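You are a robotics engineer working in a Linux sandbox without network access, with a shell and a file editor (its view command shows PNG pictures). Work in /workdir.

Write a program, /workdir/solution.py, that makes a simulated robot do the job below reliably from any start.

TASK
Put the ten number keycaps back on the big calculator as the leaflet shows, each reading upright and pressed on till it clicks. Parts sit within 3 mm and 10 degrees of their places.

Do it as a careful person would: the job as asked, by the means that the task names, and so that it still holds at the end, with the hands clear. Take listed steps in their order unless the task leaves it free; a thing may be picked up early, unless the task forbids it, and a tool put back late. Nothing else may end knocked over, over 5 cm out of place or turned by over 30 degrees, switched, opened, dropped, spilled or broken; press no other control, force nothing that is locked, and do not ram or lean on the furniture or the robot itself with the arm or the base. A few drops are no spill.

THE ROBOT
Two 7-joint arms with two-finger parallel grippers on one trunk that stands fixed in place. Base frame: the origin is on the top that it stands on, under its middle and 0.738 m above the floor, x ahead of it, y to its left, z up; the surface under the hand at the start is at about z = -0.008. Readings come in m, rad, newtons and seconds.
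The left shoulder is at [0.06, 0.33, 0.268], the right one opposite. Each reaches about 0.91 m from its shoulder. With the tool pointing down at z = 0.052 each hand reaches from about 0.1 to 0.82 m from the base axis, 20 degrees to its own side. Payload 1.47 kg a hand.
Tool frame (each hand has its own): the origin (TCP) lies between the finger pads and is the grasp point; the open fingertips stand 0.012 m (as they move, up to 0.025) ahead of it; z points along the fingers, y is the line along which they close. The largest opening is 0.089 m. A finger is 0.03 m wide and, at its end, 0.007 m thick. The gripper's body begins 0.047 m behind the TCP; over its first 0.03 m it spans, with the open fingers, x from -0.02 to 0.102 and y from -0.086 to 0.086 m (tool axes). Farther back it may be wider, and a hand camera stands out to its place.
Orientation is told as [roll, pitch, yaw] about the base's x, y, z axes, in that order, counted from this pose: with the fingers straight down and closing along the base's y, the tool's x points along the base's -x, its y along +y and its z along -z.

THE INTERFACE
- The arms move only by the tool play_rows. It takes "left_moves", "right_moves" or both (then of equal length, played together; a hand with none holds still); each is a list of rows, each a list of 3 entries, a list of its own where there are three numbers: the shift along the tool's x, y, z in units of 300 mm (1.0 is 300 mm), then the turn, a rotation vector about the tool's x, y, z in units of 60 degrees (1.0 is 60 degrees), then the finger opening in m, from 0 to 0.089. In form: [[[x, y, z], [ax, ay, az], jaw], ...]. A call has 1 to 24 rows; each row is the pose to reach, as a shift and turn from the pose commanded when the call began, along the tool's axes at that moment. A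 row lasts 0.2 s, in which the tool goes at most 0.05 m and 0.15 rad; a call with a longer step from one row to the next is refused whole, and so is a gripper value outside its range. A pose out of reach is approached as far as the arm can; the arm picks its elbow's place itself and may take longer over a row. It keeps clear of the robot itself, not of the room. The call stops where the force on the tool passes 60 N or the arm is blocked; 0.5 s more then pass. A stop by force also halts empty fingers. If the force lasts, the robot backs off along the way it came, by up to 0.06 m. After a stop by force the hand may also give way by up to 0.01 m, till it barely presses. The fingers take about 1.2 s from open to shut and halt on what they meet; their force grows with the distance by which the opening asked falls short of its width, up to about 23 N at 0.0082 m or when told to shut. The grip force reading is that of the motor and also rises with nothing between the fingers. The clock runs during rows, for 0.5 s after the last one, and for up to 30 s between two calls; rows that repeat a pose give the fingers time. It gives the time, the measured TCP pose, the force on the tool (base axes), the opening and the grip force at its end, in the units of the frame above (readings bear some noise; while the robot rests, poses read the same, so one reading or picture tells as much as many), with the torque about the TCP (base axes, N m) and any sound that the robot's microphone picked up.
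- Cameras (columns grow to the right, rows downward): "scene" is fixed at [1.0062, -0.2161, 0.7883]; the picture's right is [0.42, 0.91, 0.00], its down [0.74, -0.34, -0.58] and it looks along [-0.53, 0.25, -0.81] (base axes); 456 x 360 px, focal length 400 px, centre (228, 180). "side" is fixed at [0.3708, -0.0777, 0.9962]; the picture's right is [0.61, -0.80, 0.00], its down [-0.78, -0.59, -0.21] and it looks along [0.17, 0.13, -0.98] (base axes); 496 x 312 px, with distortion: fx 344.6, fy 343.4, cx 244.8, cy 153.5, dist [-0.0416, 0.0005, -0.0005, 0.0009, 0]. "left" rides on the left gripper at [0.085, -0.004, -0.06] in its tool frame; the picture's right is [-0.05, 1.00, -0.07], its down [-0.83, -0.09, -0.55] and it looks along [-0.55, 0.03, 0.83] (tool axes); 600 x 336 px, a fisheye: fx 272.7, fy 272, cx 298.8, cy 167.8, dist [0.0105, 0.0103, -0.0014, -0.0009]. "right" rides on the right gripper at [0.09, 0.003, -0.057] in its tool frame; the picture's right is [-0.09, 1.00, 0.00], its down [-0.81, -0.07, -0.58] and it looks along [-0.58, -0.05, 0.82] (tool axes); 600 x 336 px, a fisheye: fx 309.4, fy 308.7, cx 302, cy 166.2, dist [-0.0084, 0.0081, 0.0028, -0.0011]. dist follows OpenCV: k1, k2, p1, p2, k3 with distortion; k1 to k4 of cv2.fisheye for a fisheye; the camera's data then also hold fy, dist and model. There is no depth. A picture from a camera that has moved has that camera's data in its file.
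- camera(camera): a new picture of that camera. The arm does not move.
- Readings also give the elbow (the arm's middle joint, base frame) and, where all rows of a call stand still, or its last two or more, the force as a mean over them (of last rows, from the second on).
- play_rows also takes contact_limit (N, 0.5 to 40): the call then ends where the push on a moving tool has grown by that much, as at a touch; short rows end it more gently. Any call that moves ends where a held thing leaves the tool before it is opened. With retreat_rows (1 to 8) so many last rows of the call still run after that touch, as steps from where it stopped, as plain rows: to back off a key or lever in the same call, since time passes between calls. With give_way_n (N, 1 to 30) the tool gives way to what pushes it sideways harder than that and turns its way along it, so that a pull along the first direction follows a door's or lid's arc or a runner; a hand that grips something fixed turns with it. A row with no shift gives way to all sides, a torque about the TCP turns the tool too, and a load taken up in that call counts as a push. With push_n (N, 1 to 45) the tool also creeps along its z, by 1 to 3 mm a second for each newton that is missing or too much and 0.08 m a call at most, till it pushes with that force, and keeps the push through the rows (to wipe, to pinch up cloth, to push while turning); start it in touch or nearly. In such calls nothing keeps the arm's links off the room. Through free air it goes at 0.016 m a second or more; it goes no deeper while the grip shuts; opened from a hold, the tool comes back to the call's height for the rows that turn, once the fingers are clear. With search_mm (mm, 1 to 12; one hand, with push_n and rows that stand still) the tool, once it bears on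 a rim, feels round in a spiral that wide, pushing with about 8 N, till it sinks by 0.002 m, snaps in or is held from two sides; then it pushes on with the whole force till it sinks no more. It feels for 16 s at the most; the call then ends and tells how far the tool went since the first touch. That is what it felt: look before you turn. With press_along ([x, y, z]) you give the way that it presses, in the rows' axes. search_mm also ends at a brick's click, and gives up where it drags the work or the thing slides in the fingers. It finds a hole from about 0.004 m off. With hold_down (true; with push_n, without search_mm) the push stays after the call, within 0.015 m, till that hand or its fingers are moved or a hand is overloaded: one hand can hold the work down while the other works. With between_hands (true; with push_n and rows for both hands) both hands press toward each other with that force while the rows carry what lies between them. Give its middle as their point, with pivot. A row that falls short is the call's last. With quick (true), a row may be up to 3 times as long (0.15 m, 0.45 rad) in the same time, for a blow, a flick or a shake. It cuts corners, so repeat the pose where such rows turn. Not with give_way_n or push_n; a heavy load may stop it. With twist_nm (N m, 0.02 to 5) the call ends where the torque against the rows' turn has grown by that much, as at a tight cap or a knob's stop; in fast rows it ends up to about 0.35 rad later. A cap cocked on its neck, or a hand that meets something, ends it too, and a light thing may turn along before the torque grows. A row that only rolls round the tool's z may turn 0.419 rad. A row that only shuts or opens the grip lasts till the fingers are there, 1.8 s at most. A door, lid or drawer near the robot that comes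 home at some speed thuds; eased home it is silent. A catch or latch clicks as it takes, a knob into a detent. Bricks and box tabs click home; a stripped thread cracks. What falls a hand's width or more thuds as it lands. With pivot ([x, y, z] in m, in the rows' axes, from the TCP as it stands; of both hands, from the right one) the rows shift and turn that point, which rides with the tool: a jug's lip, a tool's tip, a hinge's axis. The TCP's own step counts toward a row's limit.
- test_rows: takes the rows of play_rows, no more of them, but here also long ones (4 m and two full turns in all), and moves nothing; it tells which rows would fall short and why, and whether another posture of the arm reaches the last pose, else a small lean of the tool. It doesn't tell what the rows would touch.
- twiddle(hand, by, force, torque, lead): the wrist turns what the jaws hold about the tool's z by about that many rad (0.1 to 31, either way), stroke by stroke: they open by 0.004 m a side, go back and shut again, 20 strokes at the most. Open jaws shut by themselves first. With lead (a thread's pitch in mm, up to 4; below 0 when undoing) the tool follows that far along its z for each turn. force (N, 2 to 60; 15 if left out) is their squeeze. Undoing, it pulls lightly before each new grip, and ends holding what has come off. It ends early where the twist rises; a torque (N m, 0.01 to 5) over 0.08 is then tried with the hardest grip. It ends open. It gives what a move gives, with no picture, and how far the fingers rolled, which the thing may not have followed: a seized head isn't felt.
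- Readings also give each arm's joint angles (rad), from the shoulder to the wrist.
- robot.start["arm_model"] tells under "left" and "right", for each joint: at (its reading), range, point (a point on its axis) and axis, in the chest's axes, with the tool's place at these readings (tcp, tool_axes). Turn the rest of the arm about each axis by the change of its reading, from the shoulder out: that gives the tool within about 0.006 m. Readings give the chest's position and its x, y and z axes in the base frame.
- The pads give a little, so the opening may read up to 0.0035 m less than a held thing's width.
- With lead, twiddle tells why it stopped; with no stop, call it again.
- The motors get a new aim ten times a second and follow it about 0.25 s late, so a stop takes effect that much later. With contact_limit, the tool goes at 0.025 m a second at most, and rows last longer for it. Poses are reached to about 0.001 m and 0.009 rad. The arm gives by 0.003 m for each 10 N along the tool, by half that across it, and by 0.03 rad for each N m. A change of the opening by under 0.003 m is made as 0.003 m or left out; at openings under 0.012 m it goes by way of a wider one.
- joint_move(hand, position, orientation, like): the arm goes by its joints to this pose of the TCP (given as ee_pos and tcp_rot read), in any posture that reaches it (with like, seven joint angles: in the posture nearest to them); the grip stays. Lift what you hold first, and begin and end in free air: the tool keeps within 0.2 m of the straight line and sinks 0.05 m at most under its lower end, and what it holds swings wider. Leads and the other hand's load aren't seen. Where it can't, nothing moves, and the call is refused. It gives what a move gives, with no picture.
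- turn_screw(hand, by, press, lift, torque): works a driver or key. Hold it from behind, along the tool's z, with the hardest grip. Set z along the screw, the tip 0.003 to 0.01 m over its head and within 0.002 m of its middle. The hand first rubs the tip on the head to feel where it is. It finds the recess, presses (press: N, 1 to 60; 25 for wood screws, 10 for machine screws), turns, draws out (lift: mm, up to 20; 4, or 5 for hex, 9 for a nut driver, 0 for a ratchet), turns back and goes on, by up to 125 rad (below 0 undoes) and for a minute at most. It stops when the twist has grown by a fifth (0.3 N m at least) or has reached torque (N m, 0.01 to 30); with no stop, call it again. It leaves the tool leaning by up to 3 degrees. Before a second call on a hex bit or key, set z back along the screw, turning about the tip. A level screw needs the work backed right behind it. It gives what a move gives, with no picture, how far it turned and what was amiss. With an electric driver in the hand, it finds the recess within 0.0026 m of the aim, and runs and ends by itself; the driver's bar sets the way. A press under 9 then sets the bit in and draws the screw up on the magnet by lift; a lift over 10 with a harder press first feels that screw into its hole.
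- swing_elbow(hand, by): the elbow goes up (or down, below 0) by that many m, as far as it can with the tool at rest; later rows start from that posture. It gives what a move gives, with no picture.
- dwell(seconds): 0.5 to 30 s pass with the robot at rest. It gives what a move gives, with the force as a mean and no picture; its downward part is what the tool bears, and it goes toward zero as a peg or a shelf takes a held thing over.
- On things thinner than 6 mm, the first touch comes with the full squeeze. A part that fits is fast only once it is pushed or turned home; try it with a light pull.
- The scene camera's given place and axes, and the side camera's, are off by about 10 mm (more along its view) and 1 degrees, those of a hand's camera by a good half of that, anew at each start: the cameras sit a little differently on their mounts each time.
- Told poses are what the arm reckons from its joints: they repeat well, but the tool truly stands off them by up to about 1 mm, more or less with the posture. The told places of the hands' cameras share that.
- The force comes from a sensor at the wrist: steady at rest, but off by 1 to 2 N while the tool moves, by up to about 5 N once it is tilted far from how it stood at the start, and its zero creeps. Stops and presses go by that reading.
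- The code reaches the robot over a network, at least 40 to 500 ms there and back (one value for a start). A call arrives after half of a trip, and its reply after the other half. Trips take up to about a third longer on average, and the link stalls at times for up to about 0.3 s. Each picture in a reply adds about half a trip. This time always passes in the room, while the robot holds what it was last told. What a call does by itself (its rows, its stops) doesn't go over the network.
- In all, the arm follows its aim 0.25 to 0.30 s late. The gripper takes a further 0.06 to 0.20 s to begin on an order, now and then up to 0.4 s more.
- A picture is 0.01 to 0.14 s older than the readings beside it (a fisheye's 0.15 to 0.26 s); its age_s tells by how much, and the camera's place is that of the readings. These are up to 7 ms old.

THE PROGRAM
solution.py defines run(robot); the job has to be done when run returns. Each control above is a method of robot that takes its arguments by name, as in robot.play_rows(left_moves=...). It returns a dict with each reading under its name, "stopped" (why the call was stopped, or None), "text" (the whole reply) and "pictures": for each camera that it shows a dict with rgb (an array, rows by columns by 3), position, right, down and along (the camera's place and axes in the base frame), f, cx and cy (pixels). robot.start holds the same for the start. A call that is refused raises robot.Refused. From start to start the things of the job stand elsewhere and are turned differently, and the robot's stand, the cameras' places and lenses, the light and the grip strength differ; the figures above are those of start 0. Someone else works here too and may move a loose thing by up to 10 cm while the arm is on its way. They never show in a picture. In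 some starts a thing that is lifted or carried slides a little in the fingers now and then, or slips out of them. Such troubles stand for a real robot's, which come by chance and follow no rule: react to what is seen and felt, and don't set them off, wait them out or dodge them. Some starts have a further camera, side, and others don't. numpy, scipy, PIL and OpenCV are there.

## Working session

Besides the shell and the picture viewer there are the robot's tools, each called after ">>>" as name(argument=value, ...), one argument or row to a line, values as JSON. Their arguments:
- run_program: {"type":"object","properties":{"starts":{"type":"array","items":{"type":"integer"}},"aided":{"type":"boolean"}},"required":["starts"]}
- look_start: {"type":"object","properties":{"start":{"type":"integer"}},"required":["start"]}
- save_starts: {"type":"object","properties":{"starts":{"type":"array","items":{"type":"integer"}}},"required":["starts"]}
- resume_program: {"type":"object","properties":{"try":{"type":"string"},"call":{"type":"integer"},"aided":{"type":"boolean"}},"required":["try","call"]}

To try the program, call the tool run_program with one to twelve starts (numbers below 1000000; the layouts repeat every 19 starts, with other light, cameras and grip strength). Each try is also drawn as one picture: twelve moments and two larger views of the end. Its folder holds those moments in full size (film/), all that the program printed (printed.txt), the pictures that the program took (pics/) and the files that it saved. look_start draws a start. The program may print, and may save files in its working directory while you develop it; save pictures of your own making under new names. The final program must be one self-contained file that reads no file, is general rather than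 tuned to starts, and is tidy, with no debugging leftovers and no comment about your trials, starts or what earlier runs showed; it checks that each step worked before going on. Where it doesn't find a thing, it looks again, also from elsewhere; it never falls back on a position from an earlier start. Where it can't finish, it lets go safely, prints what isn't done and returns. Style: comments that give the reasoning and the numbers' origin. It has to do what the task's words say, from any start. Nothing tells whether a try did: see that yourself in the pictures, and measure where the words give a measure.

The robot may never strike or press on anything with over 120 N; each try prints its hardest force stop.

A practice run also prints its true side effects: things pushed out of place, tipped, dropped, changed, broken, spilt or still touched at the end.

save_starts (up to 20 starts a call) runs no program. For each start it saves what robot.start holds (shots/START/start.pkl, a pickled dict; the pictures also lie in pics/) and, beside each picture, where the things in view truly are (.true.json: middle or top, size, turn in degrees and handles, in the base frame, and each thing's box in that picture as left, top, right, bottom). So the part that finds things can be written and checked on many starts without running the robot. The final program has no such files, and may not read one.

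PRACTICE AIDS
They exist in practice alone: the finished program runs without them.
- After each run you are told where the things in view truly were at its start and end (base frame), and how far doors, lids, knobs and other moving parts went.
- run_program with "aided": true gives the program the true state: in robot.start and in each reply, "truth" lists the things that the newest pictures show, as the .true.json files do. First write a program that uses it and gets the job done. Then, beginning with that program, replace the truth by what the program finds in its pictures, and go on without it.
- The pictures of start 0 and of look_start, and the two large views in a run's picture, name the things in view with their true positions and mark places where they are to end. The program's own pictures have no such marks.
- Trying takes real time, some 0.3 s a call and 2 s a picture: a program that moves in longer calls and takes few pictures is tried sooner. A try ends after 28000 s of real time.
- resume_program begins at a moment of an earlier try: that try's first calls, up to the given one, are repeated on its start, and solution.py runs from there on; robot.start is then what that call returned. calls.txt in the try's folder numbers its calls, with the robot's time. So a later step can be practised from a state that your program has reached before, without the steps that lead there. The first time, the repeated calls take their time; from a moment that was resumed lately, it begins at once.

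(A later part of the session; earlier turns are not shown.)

```bash
cd /workdir && cat src/g_hands.py src/h_plan.py
```

```text
# ---------------------------------------------------------------- getting about

OPEN = 0.034                # leaves 7 mm to each side of a cap, and the camera a view of it
TIP = tip_ahead(0.02)
ALOFT = 0.38                # a hand this high clears the leaflet by a hand's width
# Hand pitches for looking, the preferred one first.  The camera leans by about 0.58 rad.
FROM_ABOVE, FROM_ASIDE = (0.58, 0.35, 0.85), (0, -0.25, 0.25, 1.0)
CLOSE, HIGH = (0.16, 0.19, 0.23, 0.28), (0.42, 0.47, 0.36, 0.53)


class Hands:
    """Moves the two arms among the things on the desk, one arm at a time."""

    def __init__(self, arms, desk):
        self.arms, self.desk = arms, desk

    def park(self, arm):
        """Out to its own side and higher than anything on the desk."""
        poses = [pose(pointing_down(arm.mirror * yaw), [0.22, arm.mirror * y, ALOFT])
                 for y in (0.68, 0.6) for yaw in (2.6, -0.5)]
        for T, q in zip(poses, arm.postures(poses)[0]):
            arm.parked = arm.parked or self.transfer(arm, T, q)

    def travel(self, arm, T, q):
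        for other in self.arms:
            if other is not arm:
                self.park(other)
        return self.transfer(arm, T, q)

    def transfer(self, arm, T, q):
        """Straight up, across and straight down."""
        is_over = self.cross(arm, T, q)
        # Far out the hand can't rise over the leaflet; then it is drawn in on the way.
        for end in (T, arm.tool):
            if not is_over:
                place = arm.shoulder[:2] + 0.42 * unit((end[:3, 3] - arm.shoulder)[:2])
                stop = pose(end[:3, :3], [*place, ALOFT])
                is_over = (self.cross(arm, stop, arm.postures([stop])[0][0])
                           and self.cross(arm, T, q))
        return is_over and (arm.is_at(T) or self.descend(arm, T))

    def cross(self, arm, T, q):
        """Go up, and by the joints to some height over T.  A joint move sees nothing of the
        room and may stray from the way foreseen here, so it gets a wide margin."""
        boxes = self.desk.obstacles()
        for height in (0.13, 0.2, 0.28, 0.33, ALOFT, 0.45):
            ends = [raised(arm.tool, height), raised(T, height)]
            (here, there), costs = arm.solve(ends, [arm.joints, q])
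            if np.isinf(costs[1]) or arm.room_on_way(here, there, boxes) < 0.035:
                continue
            if not arm.is_at(ends[0]):
                arm.follow(ends[:1])
            if arm.room_on_way(arm.joints, there, boxes) > 0.03 and arm.jump(ends[1], there):
                return True
        return False

    def descend(self, arm, T):
        """Go down gently, and up again if something has been put in the way."""
        above = arm.aim
        if arm.follow([T], contact_limit=6):
            return True
        self.desk.in_doubt |= arm.has_touched()
        arm.follow([above])
        return False

    def lift(self, arm, unloaded):
        """Raise what the fingers hold by a little.  True if it is as light as a free cap."""
        start = arm.aim
        # At rest the force is steady to 0.5 N; tipping up the calculator takes about 3 N.
        if arm.shift(UP * 0.005, contact_limit=4) and unloaded[2] - arm.force[2] < 1.2:
            return self.holds_cap(arm)
        arm.follow([start], step=0.003)
        return False

    def carry(self, arm, goal, q, grasp):
        """Take the held cap to the goal, or as much above it as the way needs.  The way is as
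        low as it can be, so that a cap that slips out doesn't fall far."""
        points = np.vstack([hand_points(arm.opening),
                            apply(np.linalg.inv(grasp), CAP_MARKS[:, 0] * self.desk.scale)])
        start = arm.aim
        # Turning all joints evenly leads round the shoulder and keeps the wrist in its range.
        way = arm.forward(np.linspace(arm.joints, q, 61))[0]
        way[:, :3, 3] += np.linspace(start[:3, 3] - way[0, :3, 3], goal[:3, 3] - way[-1, :3, 3], 61)
        way[0], way[-1] = start, goal
        boxes = self.desk.obstacles()
        for height in np.arange(max(start[2, 3], goal[2, 3]), 0.36, 0.004):
            way[:, 2, 3] = height
            room = clearance(placed(way, points), boxes, 0.01)
            if room.min() > 0.005:
                return arm.follow(way[::6], step=0.025) and self.holds_cap(arm)
        return False

    def holds_cap(self, arm):
        # A cap is 13 mm high and 29 from corner to corner; the pads may read 3.5 mm less.
        return arm.jaw == 0 and 0.009 < arm.opening / self.desk.scale < 0.029

    def view(self, point, pitches, distances, seen=(), arms=None):
        """A picture of the point from a side not yet seen, or None if no hand gets there."""
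        boxes, options = self.desk.obstacles(), []
        choices = grid(np.arange(12) * np.pi / 6, range(len(pitches)), range(len(distances)))
        for arm in arms or self.arms:
            poses = np.array([pose(pointing_down(yaw, pitches[int(p)]), point)
                              @ pose(position=-apply(arm.mount, [0, 0, distances[int(d)]]))
                              for yaw, p, d in choices])
            rays = (poses @ arm.mount)[:, :3, 3] - point
            q, cost = arm.postures(poses)
            cost += choices[:, 1:] @ [1.5, 1] + arm.parked + 0.1 * np.abs(q - arm.joints).max(1)
            for view in seen:
                cost += 6 * np.exp(5 * (unit(rays) @ unit(view.camera[:3, 3] - point) - 1))
            if self.desk.leaflet is not None:
                sight = point + np.linspace(0.15, 1, 24)[:, None] * rays[:, None]
                cost[clearance(sight, boxes, 0.01) < 0.005] += 8
            cost[self.room_from_above(poses, arm.opening, boxes) < 0.015] = np.inf
            options += [(cost[i] + 2 * rank, arm, poses[i], q[i])
                        for rank, i in enumerate(np.argsort(cost)[:16:4])]
        for cost, arm, T, q in sorted(options, key=lambda option: option[0]):
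            if np.isfinite(cost) and self.travel(arm, T, q):
                return arm.look()
        return None

    @staticmethod
    def room_from_above(poses, opening, boxes):
        """The hand's least gap at each pose and on the way straight down to it."""
        points = placed(poses, hand_points(opening))
        return np.min([clearance(points + UP * up, boxes, 0.02) for up in (0, 0.03, 0.06)], axis=0)


# ---------------------------------------------------------------- choosing a grasp

# `grasp` is the tool's pose in the cap's axes and `goal` its pose when it lets go.  `kind`
# names similar plans, so that those that went wrong are not chosen again at once.
Plan = namedtuple("Plan", "cost kind arm grasp opening q_pick goal q_goal to_stem")

# The fingers must reach the cap's upright skirt, 5.4 mm under its top, or it creeps out.  If
# they reach over 10.8 mm down, their steps land on the neighbouring keys.
GRASP_DEPTH = 0.009
HOVER = np.array([0, 0, -0.04, 0, 0, 0])
CAP_INSIDE = grid(*[np.linspace(-0.93, 0.93, 9) * half for half in CAP_HALF])
CAP_EDGES = edges_of(CAP_CORNERS, 0.0007)[:, 0]
NOTCH = np.pi / 12          # the steps in which the hand's lean is chosen


def grasp_of(side, pitch, slide, reach):
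    """Closing across the cap's y (even sides) or x, leaning by the pitch, with the fingers
    slid along their width and their tips `reach` past the cap's middle."""
    return pose(pointing_down(side * np.pi / 2, pitch)) @ pose(position=(slide, 0, reach - TIP))


def tightness(room):
    """The cost of a gap; things are located to about a millimetre."""
    return np.where(room < -0.0005, np.inf, 6 * np.exp(-np.maximum(room, -0.001) / 0.0012))


def rate_hold(grasps, scale):
    """The cost of how little of the cap, and of its skirt, lies between the pads."""
    inside = placed(np.linalg.inv(grasps), CAP_INSIDE * scale)
    covered = (np.abs(inside[..., 0]) < 0.014) & (inside[..., 2] < TIP)
    skirt = covered[:, CAP_INSIDE[:, 2] < SKIRT - CAP_HALF[2]].mean(1)
    return np.where(covered.mean(1) < 0.2, np.inf, 7 * np.exp(-skirt / 0.12))


def rate_room(desk, cap, grasps):
    """For each grasp the cost of the room that the fingers have, and the opening to use."""
    x, y, z = np.moveaxis(placed(np.linalg.inv(grasps), CAP_EDGES * desk.scale), -1, 0)
    widths = 2 * (np.abs(y) * (np.abs(x) < 0.016) * (z < TIP + 0.001)).max(1)
    obstacles, poses = desk.obstacles(without=cap), cap.pose @ grasps

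    def room(openings, backs=(0,), boxes=obstacles):
        gaps = []
        for side in (1, -1):
            finger = np.vstack([finger_points(0.02, side) - [0, 0, back] for back in backs])
            points = placed(poses, finger[finger[:, 2] > -0.02])
            points += side * (openings[:, None, None] - 0.02) / 2 * poses[:, None, :3, 1]
            gaps.append(clearance(points, boxes, 0.008))
        return np.minimum(*gaps)

    openings = np.array([np.maximum(OPEN, widths + 0.009), widths + 0.007, widths + 0.003])
    # No key may lie between the pads, or they take hold of the calculator if the cap gives way.
    shut = np.min([room(widths)] + [room(share * widths, boxes=desk.key_boxes())
                                    for share in (0.4, 0.75)], axis=0)
    costs = np.array([tightness(np.minimum(shut, room(opening, [0, 0.007, 0.016]))) + extra
                      for opening, extra in zip(openings, (0, 0.3, 2.5))])
    return np.c_[costs.min(0), np.choose(costs.argmin(0), openings)]


def rate_poses(desk, arm, poses):
    """Postures for hovering over these tool poses, and the cost of that and of going down."""
    hovers = np.array([nudged(T, HOVER) for T in poses])
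    q, cost = arm.postures(hovers)
    cost = np.maximum(cost, arm.solve(poses, q)[1])
    body = np.concatenate([placed(poses, BODY_POINTS)]
                          + [placed(hovers, BODY_POINTS) + UP * up for up in (0, 0.04)], 1)
    return q, cost + tightness(clearance(body, desk.obstacles(), 0.03) / 4 - 0.001)


def plans_to_stem(desk, arms, cap):
    """Ways to take an upright cap straight to its stem."""
    reach = GRASP_DEPTH - CAP_HALF[2]
    choices = grid(range(4), steps(0.006, 0.003))
    grasps = np.array([grasp_of(side, 0, slide, reach) for side, slide in choices])
    costs, openings = rate_room(desk, cap, grasps).T
    costs += rate_hold(grasps, desk.scale)
    goals = desk.seat(cap.digit) @ grasps
    column, row = PLACES[cap.digit]
    for arm in arms:
        q_pick, pick_costs = rate_poses(desk, arm, cap.pose @ grasps)
        q_goal, goal_costs = rate_poses(desk, arm, goals)
        for i, (side, slide) in enumerate(choices):
            # The fingers had better go down beside other caps than beside working keys.
            beside = [(column + k, row) if side % 2 else (column, row + k) for k in (1, -1)]
            cost = (costs[i] + pick_costs[i] + goal_costs[i] + (slide / 0.005) ** 2
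                    + 0.8 * any(key in FIXED_KEYS for key in beside)
                    + 0.2 * np.abs(q_goal[i] - q_pick[i]).max())
            yield Plan(cost, (arm.side, side), arm, grasps[i], openings[i], q_pick[i], goals[i],
                       q_goal[i], True)


def free_spot(desk, arms, cap):
    """A point nearby with flat floor all round it, in easy reach and far from tall things."""
    points = cap.centre + grid(steps(0.3, 0.012), steps(0.3, 0.012), [0])
    points[:, 2] = [desk.floor_at(point) for point in points]
    ring = np.array([(r * np.cos(a), r * np.sin(a), 0.002) for r, a
                     in grid(np.arange(0.002, 0.04, 0.004), np.arange(10) * np.pi / 5)])
    cost = 10 * np.linalg.norm(points - cap.centre, axis=1)
    boxes = desk.obstacles(without=cap)
    cost += 20 * in_batches(lambda some: clearance(some[:, None] + ring, boxes, 0.001) < 0, points)
    cost += 20 * (points[:, 2] > desk.table + 0.01)
    tall = desk.robot_boxes() + desk.leaflet_boxes()
    cost -= 30 * clearance(points[:, None] + UP * 0.06, tall, 0.13)
    out = np.array([np.linalg.norm((points - arm.shoulder)[:, :2], axis=1) for arm in arms])
    cost += 40 * np.maximum(0, np.abs(out.min(0) - 0.43) - 0.2)
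    # Bare table is only sure to be there close to the things that stand on it.
    from_things = np.minimum(np.linalg.norm(points - cap.centre, axis=1),
                             np.linalg.norm(points - desk.keypad[:3, 3], axis=1) - 0.12)
    cost += (points[:, 2] == desk.table) * np.where(from_things < 0.07, 1, 20)
    return points[cost.argmin()]


def square_grasps(cap):
    """Grasps across two sides of the cap, leaning any way: their kinds, poses and costs."""
    choices = grid(range(4), np.arange(-11, 13), steps(0.016, 0.004),
                   [-0.005, -0.0025, 0, 0.002, 0.004, 0.007])
    grasps = np.array([grasp_of(side, NOTCH * lean, *shift) for side, lean, *shift in choices])
    holds = in_batches(lambda some: rate_hold(some, cap.scale), grasps)
    return choices[:, :2], grasps, holds + 30 * np.abs(choices[:, 2])


def rough_grasps(cap):
    """The same for grasps from above on whatever part of a wedged cap sticks out."""
    found = []
    for kind in grid(range(24), [-2, 0, 2], [-2, 0, 2]):
        R = cap.pose[:3, :3].T @ turn("ZYX", NOTCH * kind) @ FINGERS_DOWN
        points = CAP_EDGES * cap.scale @ R
        for slide in steps(0.012, 0.006):
            _, y, z = points[np.abs(points[:, 0] - slide) < 0.014].T
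            for tip in z.min() + np.array([0.004, 0.006, 0.009, 0.012, 0.015]):
                middle = (y[z < tip].min() + y[z < tip].max()) / 2
                # It is squeezed out if it widens at the fingertips, and twists unless its
                # faces are parallel to the pads.
                widening = (np.ptp(y[z < tip + 0.001]) - np.ptp(y[z < tip - 0.002])) / 0.003
                cost = 5 + 8 * widening + 15 * (1 - np.abs(R[:, 1]).max())
                found.append((kind, pose(R, R @ [slide, middle, tip - TIP]), cost))
    return map(np.array, zip(*found))


def plans_to_floor(desk, arms, cap, kinds, grasps, costs):
    """Ways to lay a cap down in the open, face up or at least nearer to it.  The hand leans
    one way to take it and another way to lay it down, which turns it by the difference."""
    usable = ((cap.pose @ grasps)[:, 2, 2] < -0.45) & np.isfinite(costs)
    kinds, grasps = kinds[usable], grasps[usable]
    room_costs, openings = in_batches(lambda some: rate_room(desk, cap, some), grasps).T
    costs = costs[usable] + room_costs
    corners = placed(np.linalg.inv(grasps), CAP_CORNERS * desk.scale)
    fingers = finger_points(0.02, 1)

    # For each tilt at which the cap may be let go, in notches, the cost of the work then left.
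    # It topples onto its bottom from up to 56 degrees, and onto a side from 34 either way.
    left_to_do = {0: 4, 1: 5, 2: 6.5, 3: 8.5, 5: 12, 6: 11, 7: 12, 8: 14, 11: 19, 12: 18}
    spot, yaws = free_spot(desk, arms, cap), np.arange(12) * np.pi / 6
    if np.linalg.norm((spot - cap.centre)[:2]) < 0.03 and not cap.is_upright:
        # It lies in the open already, so only turning it over is of any use.
        tilt = np.arccos(np.clip(cap.pose[2, 2], -1, 1)) / NOTCH
        left_to_do = {end: cost for end, cost in left_to_do.items() if end < max(1, tilt - 2.5)}
    best = {}
    for lean in range(-4, 5):
        up = pointing_down(0, NOTCH * lean)[2]
        tilts = np.arccos(np.clip(grasps[:, 2, :3] @ up, -1, 1)) / NOTCH
        # A finger's corner may reach the floor first; the cap then drops the rest.
        drop = np.maximum(0, (corners @ up).min(1) - (fingers @ up).min())
        for i in np.flatnonzero(np.isfinite(costs) & (drop < 0.008)):
            cost = costs[i] + 500 * drop[i] + left_to_do.get(round(tilts[i]), np.inf)
            key = (*kinds[i], lean)
            if cost < best.get(key, (np.inf,))[0]:
                best[key] = (cost, i, lean, (corners[i] @ up).min() - drop[i])
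    best = sorted(best.values())[:400]
    for arm in arms if best else ():
        layings = {lean: rate_poses(desk, arm, [level(*spot + UP * 0.012, yaw)
                                                @ grasp_of(0, NOTCH * lean, 0, 0) for yaw in yaws])
                   for lean in range(-4, 5)}
        picks = rate_poses(desk, arm, [cap.pose @ grasps[entry[1]] for entry in best])
        for (cost, i, lean, lowest), q_pick, pick_cost in zip(best, *picks):
            q_goal, goal_costs = layings[lean]
            goal_costs = goal_costs + 0.4 * np.abs(q_goal - q_pick).max(1)
            k = goal_costs.argmin()
            R = pointing_down(yaws[k], NOTCH * lean)
            goal = pose(R, spot - np.r_[(R @ corners[i].mean(0))[:2], lowest])
            leaning = 2 + (cap.pose @ grasps[i])[2, 2] + R[2, 2]
            yield Plan(cost + pick_cost + goal_costs[k] + 2 * leaning, (arm.side, *kinds[i]), arm,
                       grasps[i], openings[i], q_pick, goal, q_goal[k], False)


def choose_plan(desk, arms, cap, tried):
    """The cheapest plan, or None.  Each sort is only worked out if it could be the cheapest."""
    def price(plan):
        return plan.cost + 3 * tried[plan.kind] + 0.7 * tried[plan.arm.side, plan.to_stem]

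    plans = []
    if cap.is_upright and cap.digit is not None:
        plans += plans_to_stem(desk, arms, cap)
    for least, grasps in ((4.5, square_grasps), (14, rough_grasps)):
        if min(map(price, plans), default=np.inf) > least:
            plans += plans_to_floor(desk, arms, cap, *grasps(cap))
    return min((plan for plan in plans if np.isfinite(plan.cost)), key=price, default=None)
```

```bash
cd /workdir && cat src/i_job.py
```

```text
# ---------------------------------------------------------------- the job

class Job:
    def __init__(self, robot):
        self.link = Link(robot)
        self.arms = [Arm(self.link, side) for side in ("left", "right")]
        self.desk = Desk(self.arms)
        self.hands = Hands(self.arms, self.desk)
        self.expected = len(PLACES)     # caps to account for, less those searched for in vain
        self.high_views = []            # the latest views of the desk from high up
        self.references = []            # views of the calculator as it was, with its pose then

    # ------------------------------------------------------------ finding things

    def map_desk(self):
        """Find the calculator and the leaflet from a safe height, then calibrate the cameras."""
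        desk = self.desk
        for arm in self.arms:
            arm.jaw = OPEN
            arm.follow([raised(arm.tool, ALOFT)])
        first_views = [View(picture) for picture in self.link.robot.start["pictures"].values()]
        matches = [match_keypad(view, level(0.42, 0, desk.table, 0), 0.45, steps(np.pi, 0.1), 0.004)
                   for view in first_views]
        matches.sort(key=lambda match: -match[0])
        self.high_views.append(self.find_keypad([T[:3, 3] for _, T in matches]))
        self.locate_leaflet(first_views)
        if desk.leaflet is None:
            raise Failed("the leaflet was not found, so the hands can't go down safely")
        desk.scale = np.mean([self.calibrate_camera(arm) for arm in self.arms])
        self.locate_leaflet([])
        desk.update_trays(self.high_views)

    def locate_leaflet(self, other_views):
        """Add views from high up until they show the leaflet's stand, the tallest obstacle."""
        desk = self.desk
        for x in (0, -0.2, 0.2, -0.1, 0.1):
            view = self.hands.view(apply(desk.keypad, [x, 0.15, 0]), FROM_ABOVE, (0.53, 0.47))
            self.high_views += [view] if view else []
            found = find_leaflet(other_views + self.high_views, desk.keypad)
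            if found is not None:
                desk.leaflet = found
                return

    def find_keypad(self, points):
        """Look down on the likely points, then all over the table.  Returns the view."""
        desk = self.desk
        for point in [*points, *grid([0.3, 0.55], [0, 0.3, -0.3], [desk.table])]:
            for _ in range(2):
                view = self.hands.view(point, FROM_ABOVE, (0.46, 0.5))
                if not view:
                    break
                _, T = match_keypad(view, level(*point, 0), 0.25, steps(np.pi, 0.1), 0.004,
                                    filled=desk.filled)
                score, T = match_keypad(view, T, 0.015, steps(0.06, 0.02), 0.003,
                                        1 + steps(0.09, 0.03), desk.filled)
                point = T[:3, 3]
                # The keypad scores about 0.8 from above, other things up to 0.45.
                if score > 0.58:
                    desk.keypad = level(*point, yaw_of(T))
                    return view
        raise Failed("the calculator was not found")

    def calibrate_camera(self, arm):
        """Views that differ in side, distance and aim tell the camera's error from the
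        keypad's pose.  Returns the keypad's scale."""
        desk, views = self.desk, []
        shots = [(FROM_ABOVE, 0.4, 0, 0.04), (FROM_ABOVE, 0.22, 0, -0.02),
                 (FROM_ASIDE, 0.18, 0.03, -0.02), (FROM_ASIDE, 0.18, -0.03, -0.02),
                 (FROM_ASIDE, 0.18, 0, -0.02), (FROM_ASIDE, 0.3, 0, -0.02)]
        for _ in range(2):
            for pitches, distance, x, y in shots:
                seen = views[-2:] if pitches is FROM_ASIDE else []
                view = self.hands.view(apply(desk.keypad, [x, y, KEY_TOP]), pitches,
                                       (distance, distance + 0.04), seen, [arm])
                views += [view] if view else []
            if len(views) > 3:
                keypad, scale, share = calibrate(arm, views, desk.keypad, 0.01)
                if share > 0.6:
                    desk.keypad, desk.scale, desk.table = keypad, scale, keypad[2, 3]
                if share > 0.6 and self.feel_height(arm):
                    keypad[2, 3] = desk.table = arm.table
                    desk.keypad, desk.scale, _ = calibrate(arm, views, keypad, 1e-5)
                    if self.track_keypad(arm.look()):
                        self.high_views.append(views[0])
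                        self.references = ([(views[1], desk.keypad)] + self.references
                                           + [(views[0], desk.keypad)])
                        return desk.scale
            views = []
            self.find_keypad([desk.keypad[:3, 3]])
        raise Failed(f"the {arm.side} camera could not be calibrated on the keypad")

    def go_over(self, digit, handicaps):
        """Bring the handiest arm over a digit's place, pointing down.  `handicaps` names the
        arms to choose from, each with an extra cost."""
        desk = self.desk
        poses = [desk.seat(digit) @ grasp_of(side, 0, 0, -0.005) for side in range(4)]
        options = [(cost + arm.parked + handicaps[arm], arm, T, q) for arm in handicaps
                   for T, q, cost in zip(poses, *rate_poses(desk, arm, poses))]
        for cost, arm, T, q in sorted(options, key=lambda option: option[0]):
            if np.isfinite(cost) and self.hands.travel(arm, nudged(T, HOVER), q):
                return arm
        raise Failed("the keypad is out of reach")

    def touch_place(self, arm, digit, height):
        """With the shut fingertips, feel for something at about this height over the table at
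        a digit's place.  Returns how much higher it is, or None if nothing is there."""
        desk = self.desk
        goal = apply(desk.keypad, desk.scale * (key_centre(*PLACES[digit]) + UP * height))
        goal[2] += tip_ahead(0)
        arm.set_jaw(0)
        if arm.follow([pose(arm.aim[:3, :3], goal + UP * 0.008)], contact_limit=4):
            if not arm.touch(-UP * 0.013):
                return None
        return arm.tool[2, 3] - goal[2]

    def feel_height(self, arm):
        """Pictures leave heights in doubt by 1 to 2 mm, so touch the middle stem."""
        hover = self.go_over(5, {arm: 0}).aim
        higher = self.touch_place(arm, 5, STEM_TOP)
        arm.follow([hover], step=0.015)
        arm.set_jaw(OPEN)
        if higher is None or abs(higher) > 0.004:
            return False
        arm.table = self.desk.keypad[2, 3] + higher
        return True

    def track_keypad(self, view):
        """Fit the keypad to one view.  Seen from the hand that is about to work on it, this
        also cancels that arm's own error.  False if it isn't where it was."""
        desk = self.desk
        before = level(*desk.keypad[:2, 3], view.arm.table, yaw_of(desk.keypad))

        def moved(x):
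            return before @ level(x[0], x[1], 0, x[2])

        step, share = fit_edges([view], keypad_marks(desk.filled),
                                lambda x: scaled(moved(x), desk.scale), np.zeros(3),
                                [0.004, 0.004, 0.05], (6, 4, 2, 2),
                                desk.key_boxes() + desk.display_boxes())
        # About 0.9 of the marks find an edge where it fits, 0.2 where it doesn't.
        if share < 0.56:
            desk.in_doubt = True
            return False
        desk.keypad = moved(step)
        return True

    def map_again(self):
        """Find the large things anew after one of them has been moved."""
        desk = self.desk
        for _ in range(3):
            self.high_views = [self.find_keypad([desk.keypad[:3, 3]])]
            self.track_keypad(self.high_views[0])
            self.locate_leaflet([])
            desk.update_trays(self.high_views)
            view = self.hands.view(desk.keypad[:3, 3], FROM_ABOVE, (0.25, 0.3))
            if view and self.track_keypad(view):
                desk.in_doubt = False
                return
        raise Failed("the calculator has moved and was not found again")

    def caps_missing(self):
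        return max(0, self.expected - len(self.desk.caps) - len(self.desk.filled))

    def take_stock(self, near=()):
        """Look round, first near the given points, until all ten caps are accounted for."""
        desk, visited = self.desk, []
        around = [(-0.27, 0), (0.27, 0), (0, 0), (-0.3, -0.2), (0.3, -0.2), (0, -0.2),
                  (-0.45, 0.15), (0.45, 0.15)]
        places = [*near, *(tray[0][:3, 3] for tray in desk.trays),
                  *(apply(desk.keypad, [x, y, 0]) for x, y in around)]
        for x, y, _ in places:
            place = np.array([max(x, 0.15), y, desk.table])
            if self.caps_missing() and clearance(place[None], [desk.case_box()]) < 0.02:
                self.search_calculator()
            if not self.caps_missing():
                return
            view = self.hands.view(place, FROM_ABOVE, HIGH)
            if not view:
                continue
            self.high_views = self.high_views[-5:] + [view]
            desk.update_trays(self.high_views)
            misses = 0
            while misses < 3:
                spots = [(paleness, point) for paleness, point in desk.pale_spots(view)
                         if np.linalg.norm(point - place) < 0.28 and paleness > 45
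                         and all(np.linalg.norm(point - old) > 0.007 for old in visited)]
                if not spots or not self.caps_missing():
                    break
                visited.append(max(spots, key=lambda spot: spot[0])[1])
                misses += not self.inspect_spot(visited[-1])
        self.expected -= self.caps_missing()

    def search_calculator(self):
        """Look for a cap that has fallen onto the calculator."""
        desk = self.desk
        for old_view, old_keypad in self.references:
            arm, T = old_view.arm, desk.keypad @ np.linalg.inv(old_keypad) @ old_view.tool
            if not self.hands.travel(arm, T, arm.postures([T])[0][0]):
                continue
            view = arm.look()
            if not self.track_keypad(view):
                self.map_again()
                continue
            for point in desk.changed_spots(view, old_view, old_keypad)[:2]:
                point[2] = desk.floor_at(point) + 0.009
                if self.identify(point, self.hands.view(point, FROM_ABOVE, CLOSE) or view):
                    return

    def inspect_spot(self, point):
        """Look closely at a pale spot, or at the nearest one if it has been moved meanwhile."""
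        for _ in range(2):
            view = self.hands.view(point, FROM_ABOVE, CLOSE)
            spots = [spot for _, spot in self.desk.pale_spots(view)] if view else []
            away = [np.linalg.norm(spot - point) for spot in spots]
            if min(away, default=1) > 0.12:
                break
            point = spots[np.argmin(away)]
            if min(away) < 0.03:
                return self.identify(point, view)
        return None

    def identify(self, point, view_from_above):
        """Work out what lies at the point and how, and note it if it is a loose cap."""
        desk, views = self.desk, [view_from_above]
        flat = level(*point[:2], desk.floor_at(point) + CAP_HALF[2] * desk.scale, 0)
        cap = find_face_up(views[0], flat, desk.scale, 0.01, set(PLACES) - set(desk.filled))

        def look_from_aside():
            view = self.hands.view(point, FROM_ASIDE, CLOSE, views)
            views.extend([view] if view else [])

        # The second view tells where along the first one's line of sight the cap is.
        look_from_aside()
        ray = unit(views[0].camera[:3, 3] - cap.centre)
        poses = [shifted(cap.pose, ray * up) for up in np.arange(-0.006, 0.018, 0.001)]
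        support = edge_support(views, CAP_MARKS, scaled(np.array(poses), desk.scale))
        cap = Cap(poses[support.argmax()], desk.scale, views).refined(FREE)
        solid = desk.key_boxes() + [desk.case_box()] + desk.cap_boxes()
        if not (cap.is_upright and cap.scores.max() > 0.88 and cap.support > 0.5):
            look_from_aside()
            look_from_aside()
            cap = max(Cap(cap.pose, desk.scale, views).refined(FREE),
                      find_any_pose(views, point, desk.scale, solid),
                      key=lambda cap: cap.merit + 100 * clearance(cap.centre[None], solid, 0.003))
        # True fits have a support of about 0.65.  Keys lend their edges to false ones.
        from_keys = clearance(cap.centre[None], desk.key_boxes())
        if cap.support < 0.42 or cap.merit < (0.55 if from_keys < 0.015 else 0.42):
            return None
        if cap.digit in desk.filled or (cap.is_upright and cap.digit is None):
            return None
        if clearance(cap.centre[None], solid) < 0.001:
            return None
        if cap.is_upright:
            cap.pose = level(*cap.centre, yaw_of(cap.pose))
        desk.caps = [old for old in desk.caps if old.digit is None or old.digit != cap.digit]
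        desk.caps.append(cap)
        views.clear()               # pictures are large, and these have done their work
        return cap

    def forget(self, cap):
        self.desk.caps = [other for other in self.desk.caps if other is not cap]

    # ------------------------------------------------------------ handling a cap

    def pick(self, cap, plan, view):
        """Check from right above that the cap is still there, and close the fingers on it."""
        desk, arm = self.desk, plan.arm
        seen = Cap(cap.pose, desk.scale, [view]).refined(SLIDING if cap.is_upright else SHIFTING)
        moved = difference(cap.pose, seen.pose)
        if seen.support < 0.33 or np.linalg.norm(moved[:3]) > 0.003 or abs(moved[5]) > 0.1:
            return False
        grip = seen.pose @ plan.grasp
        ahead = grip[:3, 2]
        arm.jaw = plan.opening
        depth = TIP - apply(np.linalg.inv(plan.grasp), CAP_CORNERS * desk.scale)[:, 2].min()
        if not arm.follow([shifted(grip, -ahead * (depth + 0.003))], contact_limit=6):
            return False
        # Where there is room, the floor beside the cap tells its height better than pictures.
        floor = desk.floor_at(cap.centre)
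        low = pose(grip[:3, :3], [*grip[:2, 3], floor + TIP + 0.002])
        room = clearance(apply(low, hand_points(plan.opening)), desk.obstacles(without=cap))
        tips_up = 2 * CAP_HALF[2] * desk.scale - depth
        if plan.to_stem and abs(grip[2, 3] - TIP - tips_up - floor) < 0.005 and room > 0.001:
            arm.touch(ahead * (depth + tips_up + 0.011))
            height = arm.tool[2, 3] - tip_ahead(plan.opening) + tips_up + TIP
            if abs(height - grip[2, 3]) > 0.0045:
                return False
            grip[2, 3] = height
        arm.follow([grip], step=0.003, contact_limit=4)
        if np.linalg.norm((arm.tool - grip)[:3, 3]) > 0.002:
            return False
        arm.grip()
        return self.hands.holds_cap(arm)

    def let_go(self, arm, opening):
        """Open just as far as there is room, and back off along the fingers."""
        arm.set_jaw(opening)
        arm.follow([nudged(arm.aim, HOVER)], step=0.01)
        arm.set_jaw(OPEN)

    def lay_down(self, arm, goal, q, grasp, opening=OPEN):
        if not self.hands.carry(arm, shifted(goal, UP * 0.006), q, grasp):
            return False
        if arm.follow([shifted(goal, UP * 0.004)], contact_limit=4):
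            arm.touch(-UP * 0.008)
        self.let_go(arm, opening)
        return True

    def put_on_stem(self, digit, plan, view_when_taken):
        """Slide the held cap onto its stem and let go.  False if it is not on."""
        desk, arm = self.desk, plan.arm
        taken = find_held(view_when_taken, plan.grasp, digit, desk.scale)
        if taken is None or np.linalg.norm(difference(plan.grasp, taken)[:3]) > 0.004:
            return False
        if not self.hands.carry(arm, shifted(plan.goal, UP * 0.02), plan.q_goal, plan.grasp):
            return False
        # Cap and stems are measured in one picture, so the camera's error drops out.
        view = arm.look()
        held = find_held(view, plan.grasp, digit, desk.scale)
        # If it has slid on the way, one camera can't tell in which direction: take it anew.
        if held is None or np.linalg.norm(difference(taken, held)[:3]) > 0.0012:
            return False
        view.valid[view.outline(apply(arm.tool @ np.linalg.inv(held), CAP_CORNERS * 1.08))] = 0
        if not self.track_keypad(view):
            return False
        self.link.heard.clear()
        seat = desk.seat(digit) @ held
        on_stem = CLICK_TRAVEL + SOCKET_DEPTH

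        def sunk():
            return seat[2, 3] + on_stem - arm.tool[2, 3]

        # The socket's mouth catches the stem from 2 mm off; beyond that, try to either side.
        for aside in (0, 0.003, -0.003):
            above = shifted(seat, aside * seat[:3, 0] + UP * (on_stem + 0.004))
            if not arm.follow([above], contact_limit=5) or not self.hands.holds_cap(arm):
                break
            # It stops 1.5 mm short of the loose seat: the fingers stay high between the keys.
            rest = arm.force
            arm.touch(-UP * (0.004 + SOCKET_DEPTH - 0.0015), 6)
            if sunk() < 0.0035:
                arm.push_down(0.002, 10, rest, lambda: sunk() > 0.0035)
            if not self.hands.holds_cap(arm):
                break
            if sunk() > 0.0025:
                self.let_go(arm, arm.opening + 0.0025)
                return True
            arm.follow([above], step=0.006)
        arm.shift(UP * 0.01)
        return False

    def sits_on_stem(self, cap, digit):
        off = np.abs(difference(self.desk.seat(digit), cap.pose))
        return cap.digit == digit and (off < [0.002, 0.002, 0.0055, 0.15, 0.15, 0.15]).all()

    def shows_on_stem(self, view, digit):
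        """One view can't tell nearer from higher, so the cap is only sought along its stem."""
        loose = shifted(self.desk.seat(digit), UP * CLICK_TRAVEL)
        return self.sits_on_stem(Cap(loose, self.desk.scale, [view]).refined(SINKING), digit)

    def press(self, arm, digit):
        """See from above that the cap sits on its stem, and push it home with the fingertips."""
        hover, view = arm.aim, arm.look()
        if not self.track_keypad(view) or not self.shows_on_stem(view, digit):
            return False
        rest = arm.force
        higher = self.touch_place(arm, digit, KEY_TOP)
        is_on = higher is not None and higher < SOCKET_DEPTH - 0.0005
        if is_on:
            # A push fit takes up to 42 N; the robot stops itself at 60.
            arm.push_down(0.003, 48, rest, self.has_clicked)
        arm.follow([hover], step=0.015)
        arm.jaw = OPEN
        # A cap that was already level with the other keys has no click left to give.
        return is_on and (self.has_clicked() or higher < CLICK_TRAVEL / 3)

    def has_clicked(self):
        return "snap" in str(self.link.heard)

    def move_cap(self, cap, plan):
        """Carry out a plan, ending with the hand empty.  True if the cap is on its stem."""
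        arm = plan.arm
        if not self.hands.travel(arm, nudged(cap.pose @ plan.grasp, HOVER), plan.q_pick):
            return False
        view, unloaded = arm.look(), arm.force
        picked = self.pick(cap, plan, view)
        self.forget(cap)
        if picked:
            view, origin = arm.look(), (arm.tool, arm.joints)
            picked = self.hands.lift(arm, unloaded)
        if picked:
            if not plan.to_stem:
                self.lay_down(arm, plan.goal, plan.q_goal, plan.grasp)
            elif self.put_on_stem(cap.digit, plan, view):
                return True
            if self.hands.holds_cap(arm):
                self.lay_down(arm, *origin, plan.grasp, plan.opening)
        if arm.jaw == 0 or not picked:
            self.let_go(arm, plan.opening)
        return False

    def fit(self, digit):
        """Get one cap clicked on, whatever happens to it on the way.  True if it is."""
        desk, tried, last_seen = self.desk, Counter(), []
        for _ in range(16):
            if desk.in_doubt:
                self.map_again()
            self.take_stock(last_seen)
            # A cap whose digit is hidden has to be turned over to be read.
            caps = [cap for cap in desk.caps if cap.digit in (digit, None)]
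            for cap in sorted(caps, key=lambda cap: -cap.scores[digit]):
                if self.sits_on_stem(cap, digit) and tried["press"] < 3:
                    self.forget(cap)
                    self.link.heard.clear()
                    arm = self.go_over(digit, {arm: 8 * tried[arm] for arm in self.arms})
                    on_stem = True
                    break
                plan = choose_plan(desk, self.arms, cap, tried)
                if plan:
                    tried.update([plan.kind, (plan.arm.side, plan.to_stem)])
                    arm, on_stem = plan.arm, self.move_cap(cap, plan)
                    break
            else:
                # Either it isn't found or it can't be taken as it seems to lie: look afresh.
                tried["look"] += 1
                if tried["look"] > 2:
                    break
                desk.caps = [cap for cap in desk.caps if cap not in caps]
                self.expected, last_seen = len(PLACES), [cap.centre for cap in caps]
                continue
            if on_stem:
                if self.press(arm, digit):
                    return True
                tried.update(["press", arm])
            last_seen = [apply(arm.tool, [0, 0, TIP - HOVER[2]]), cap.centre]
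        return False

    def check_keys(self):
        """Read the fitted keys once more.  Any that no view shows upright counts as not done."""
        desk, views, seen = self.desk, [], set()
        for aim in 2 * desk.filled:
            if aim in seen:
                continue
            view = self.hands.view(desk.seat(aim)[:3, 3], FROM_ABOVE, CLOSE[1:], views[-2:])
            if view and self.track_keypad(view):
                views.append(view)
                seen |= {digit for digit in desk.filled if self.shows_on_stem(view, digit)}
            else:
                self.map_again()
        desk.filled = [digit for digit in desk.filled if digit in seen]

    def left_to_do(self):
        return [digit for digit in PLACES if digit not in self.desk.filled]

    def do(self):
        self.map_desk()
        # A cap that was given up gets a second turn, when the others are out of the way.
        for _ in range(2):
            for digit in self.left_to_do():
                if self.fit(digit):
                    self.desk.filled.append(digit)
            self.check_keys()
            if not self.left_to_do():
                break


def run(robot):
    job = Job(robot)
    try:
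        job.do()
    except (Failed, robot.Refused) as error:
        print(f"Stopped: {error}.")
    for arm in job.arms:
        if job.hands.holds_cap(arm):
            arm.touch(-UP * 0.2)
            job.let_go(arm, arm.opening + 0.004)
        job.hands.park(arm)
    if job.left_to_do():
        print("Not done: these keycaps are not on:", *job.left_to_do())
    else:
        print("All ten keycaps are on.")
```

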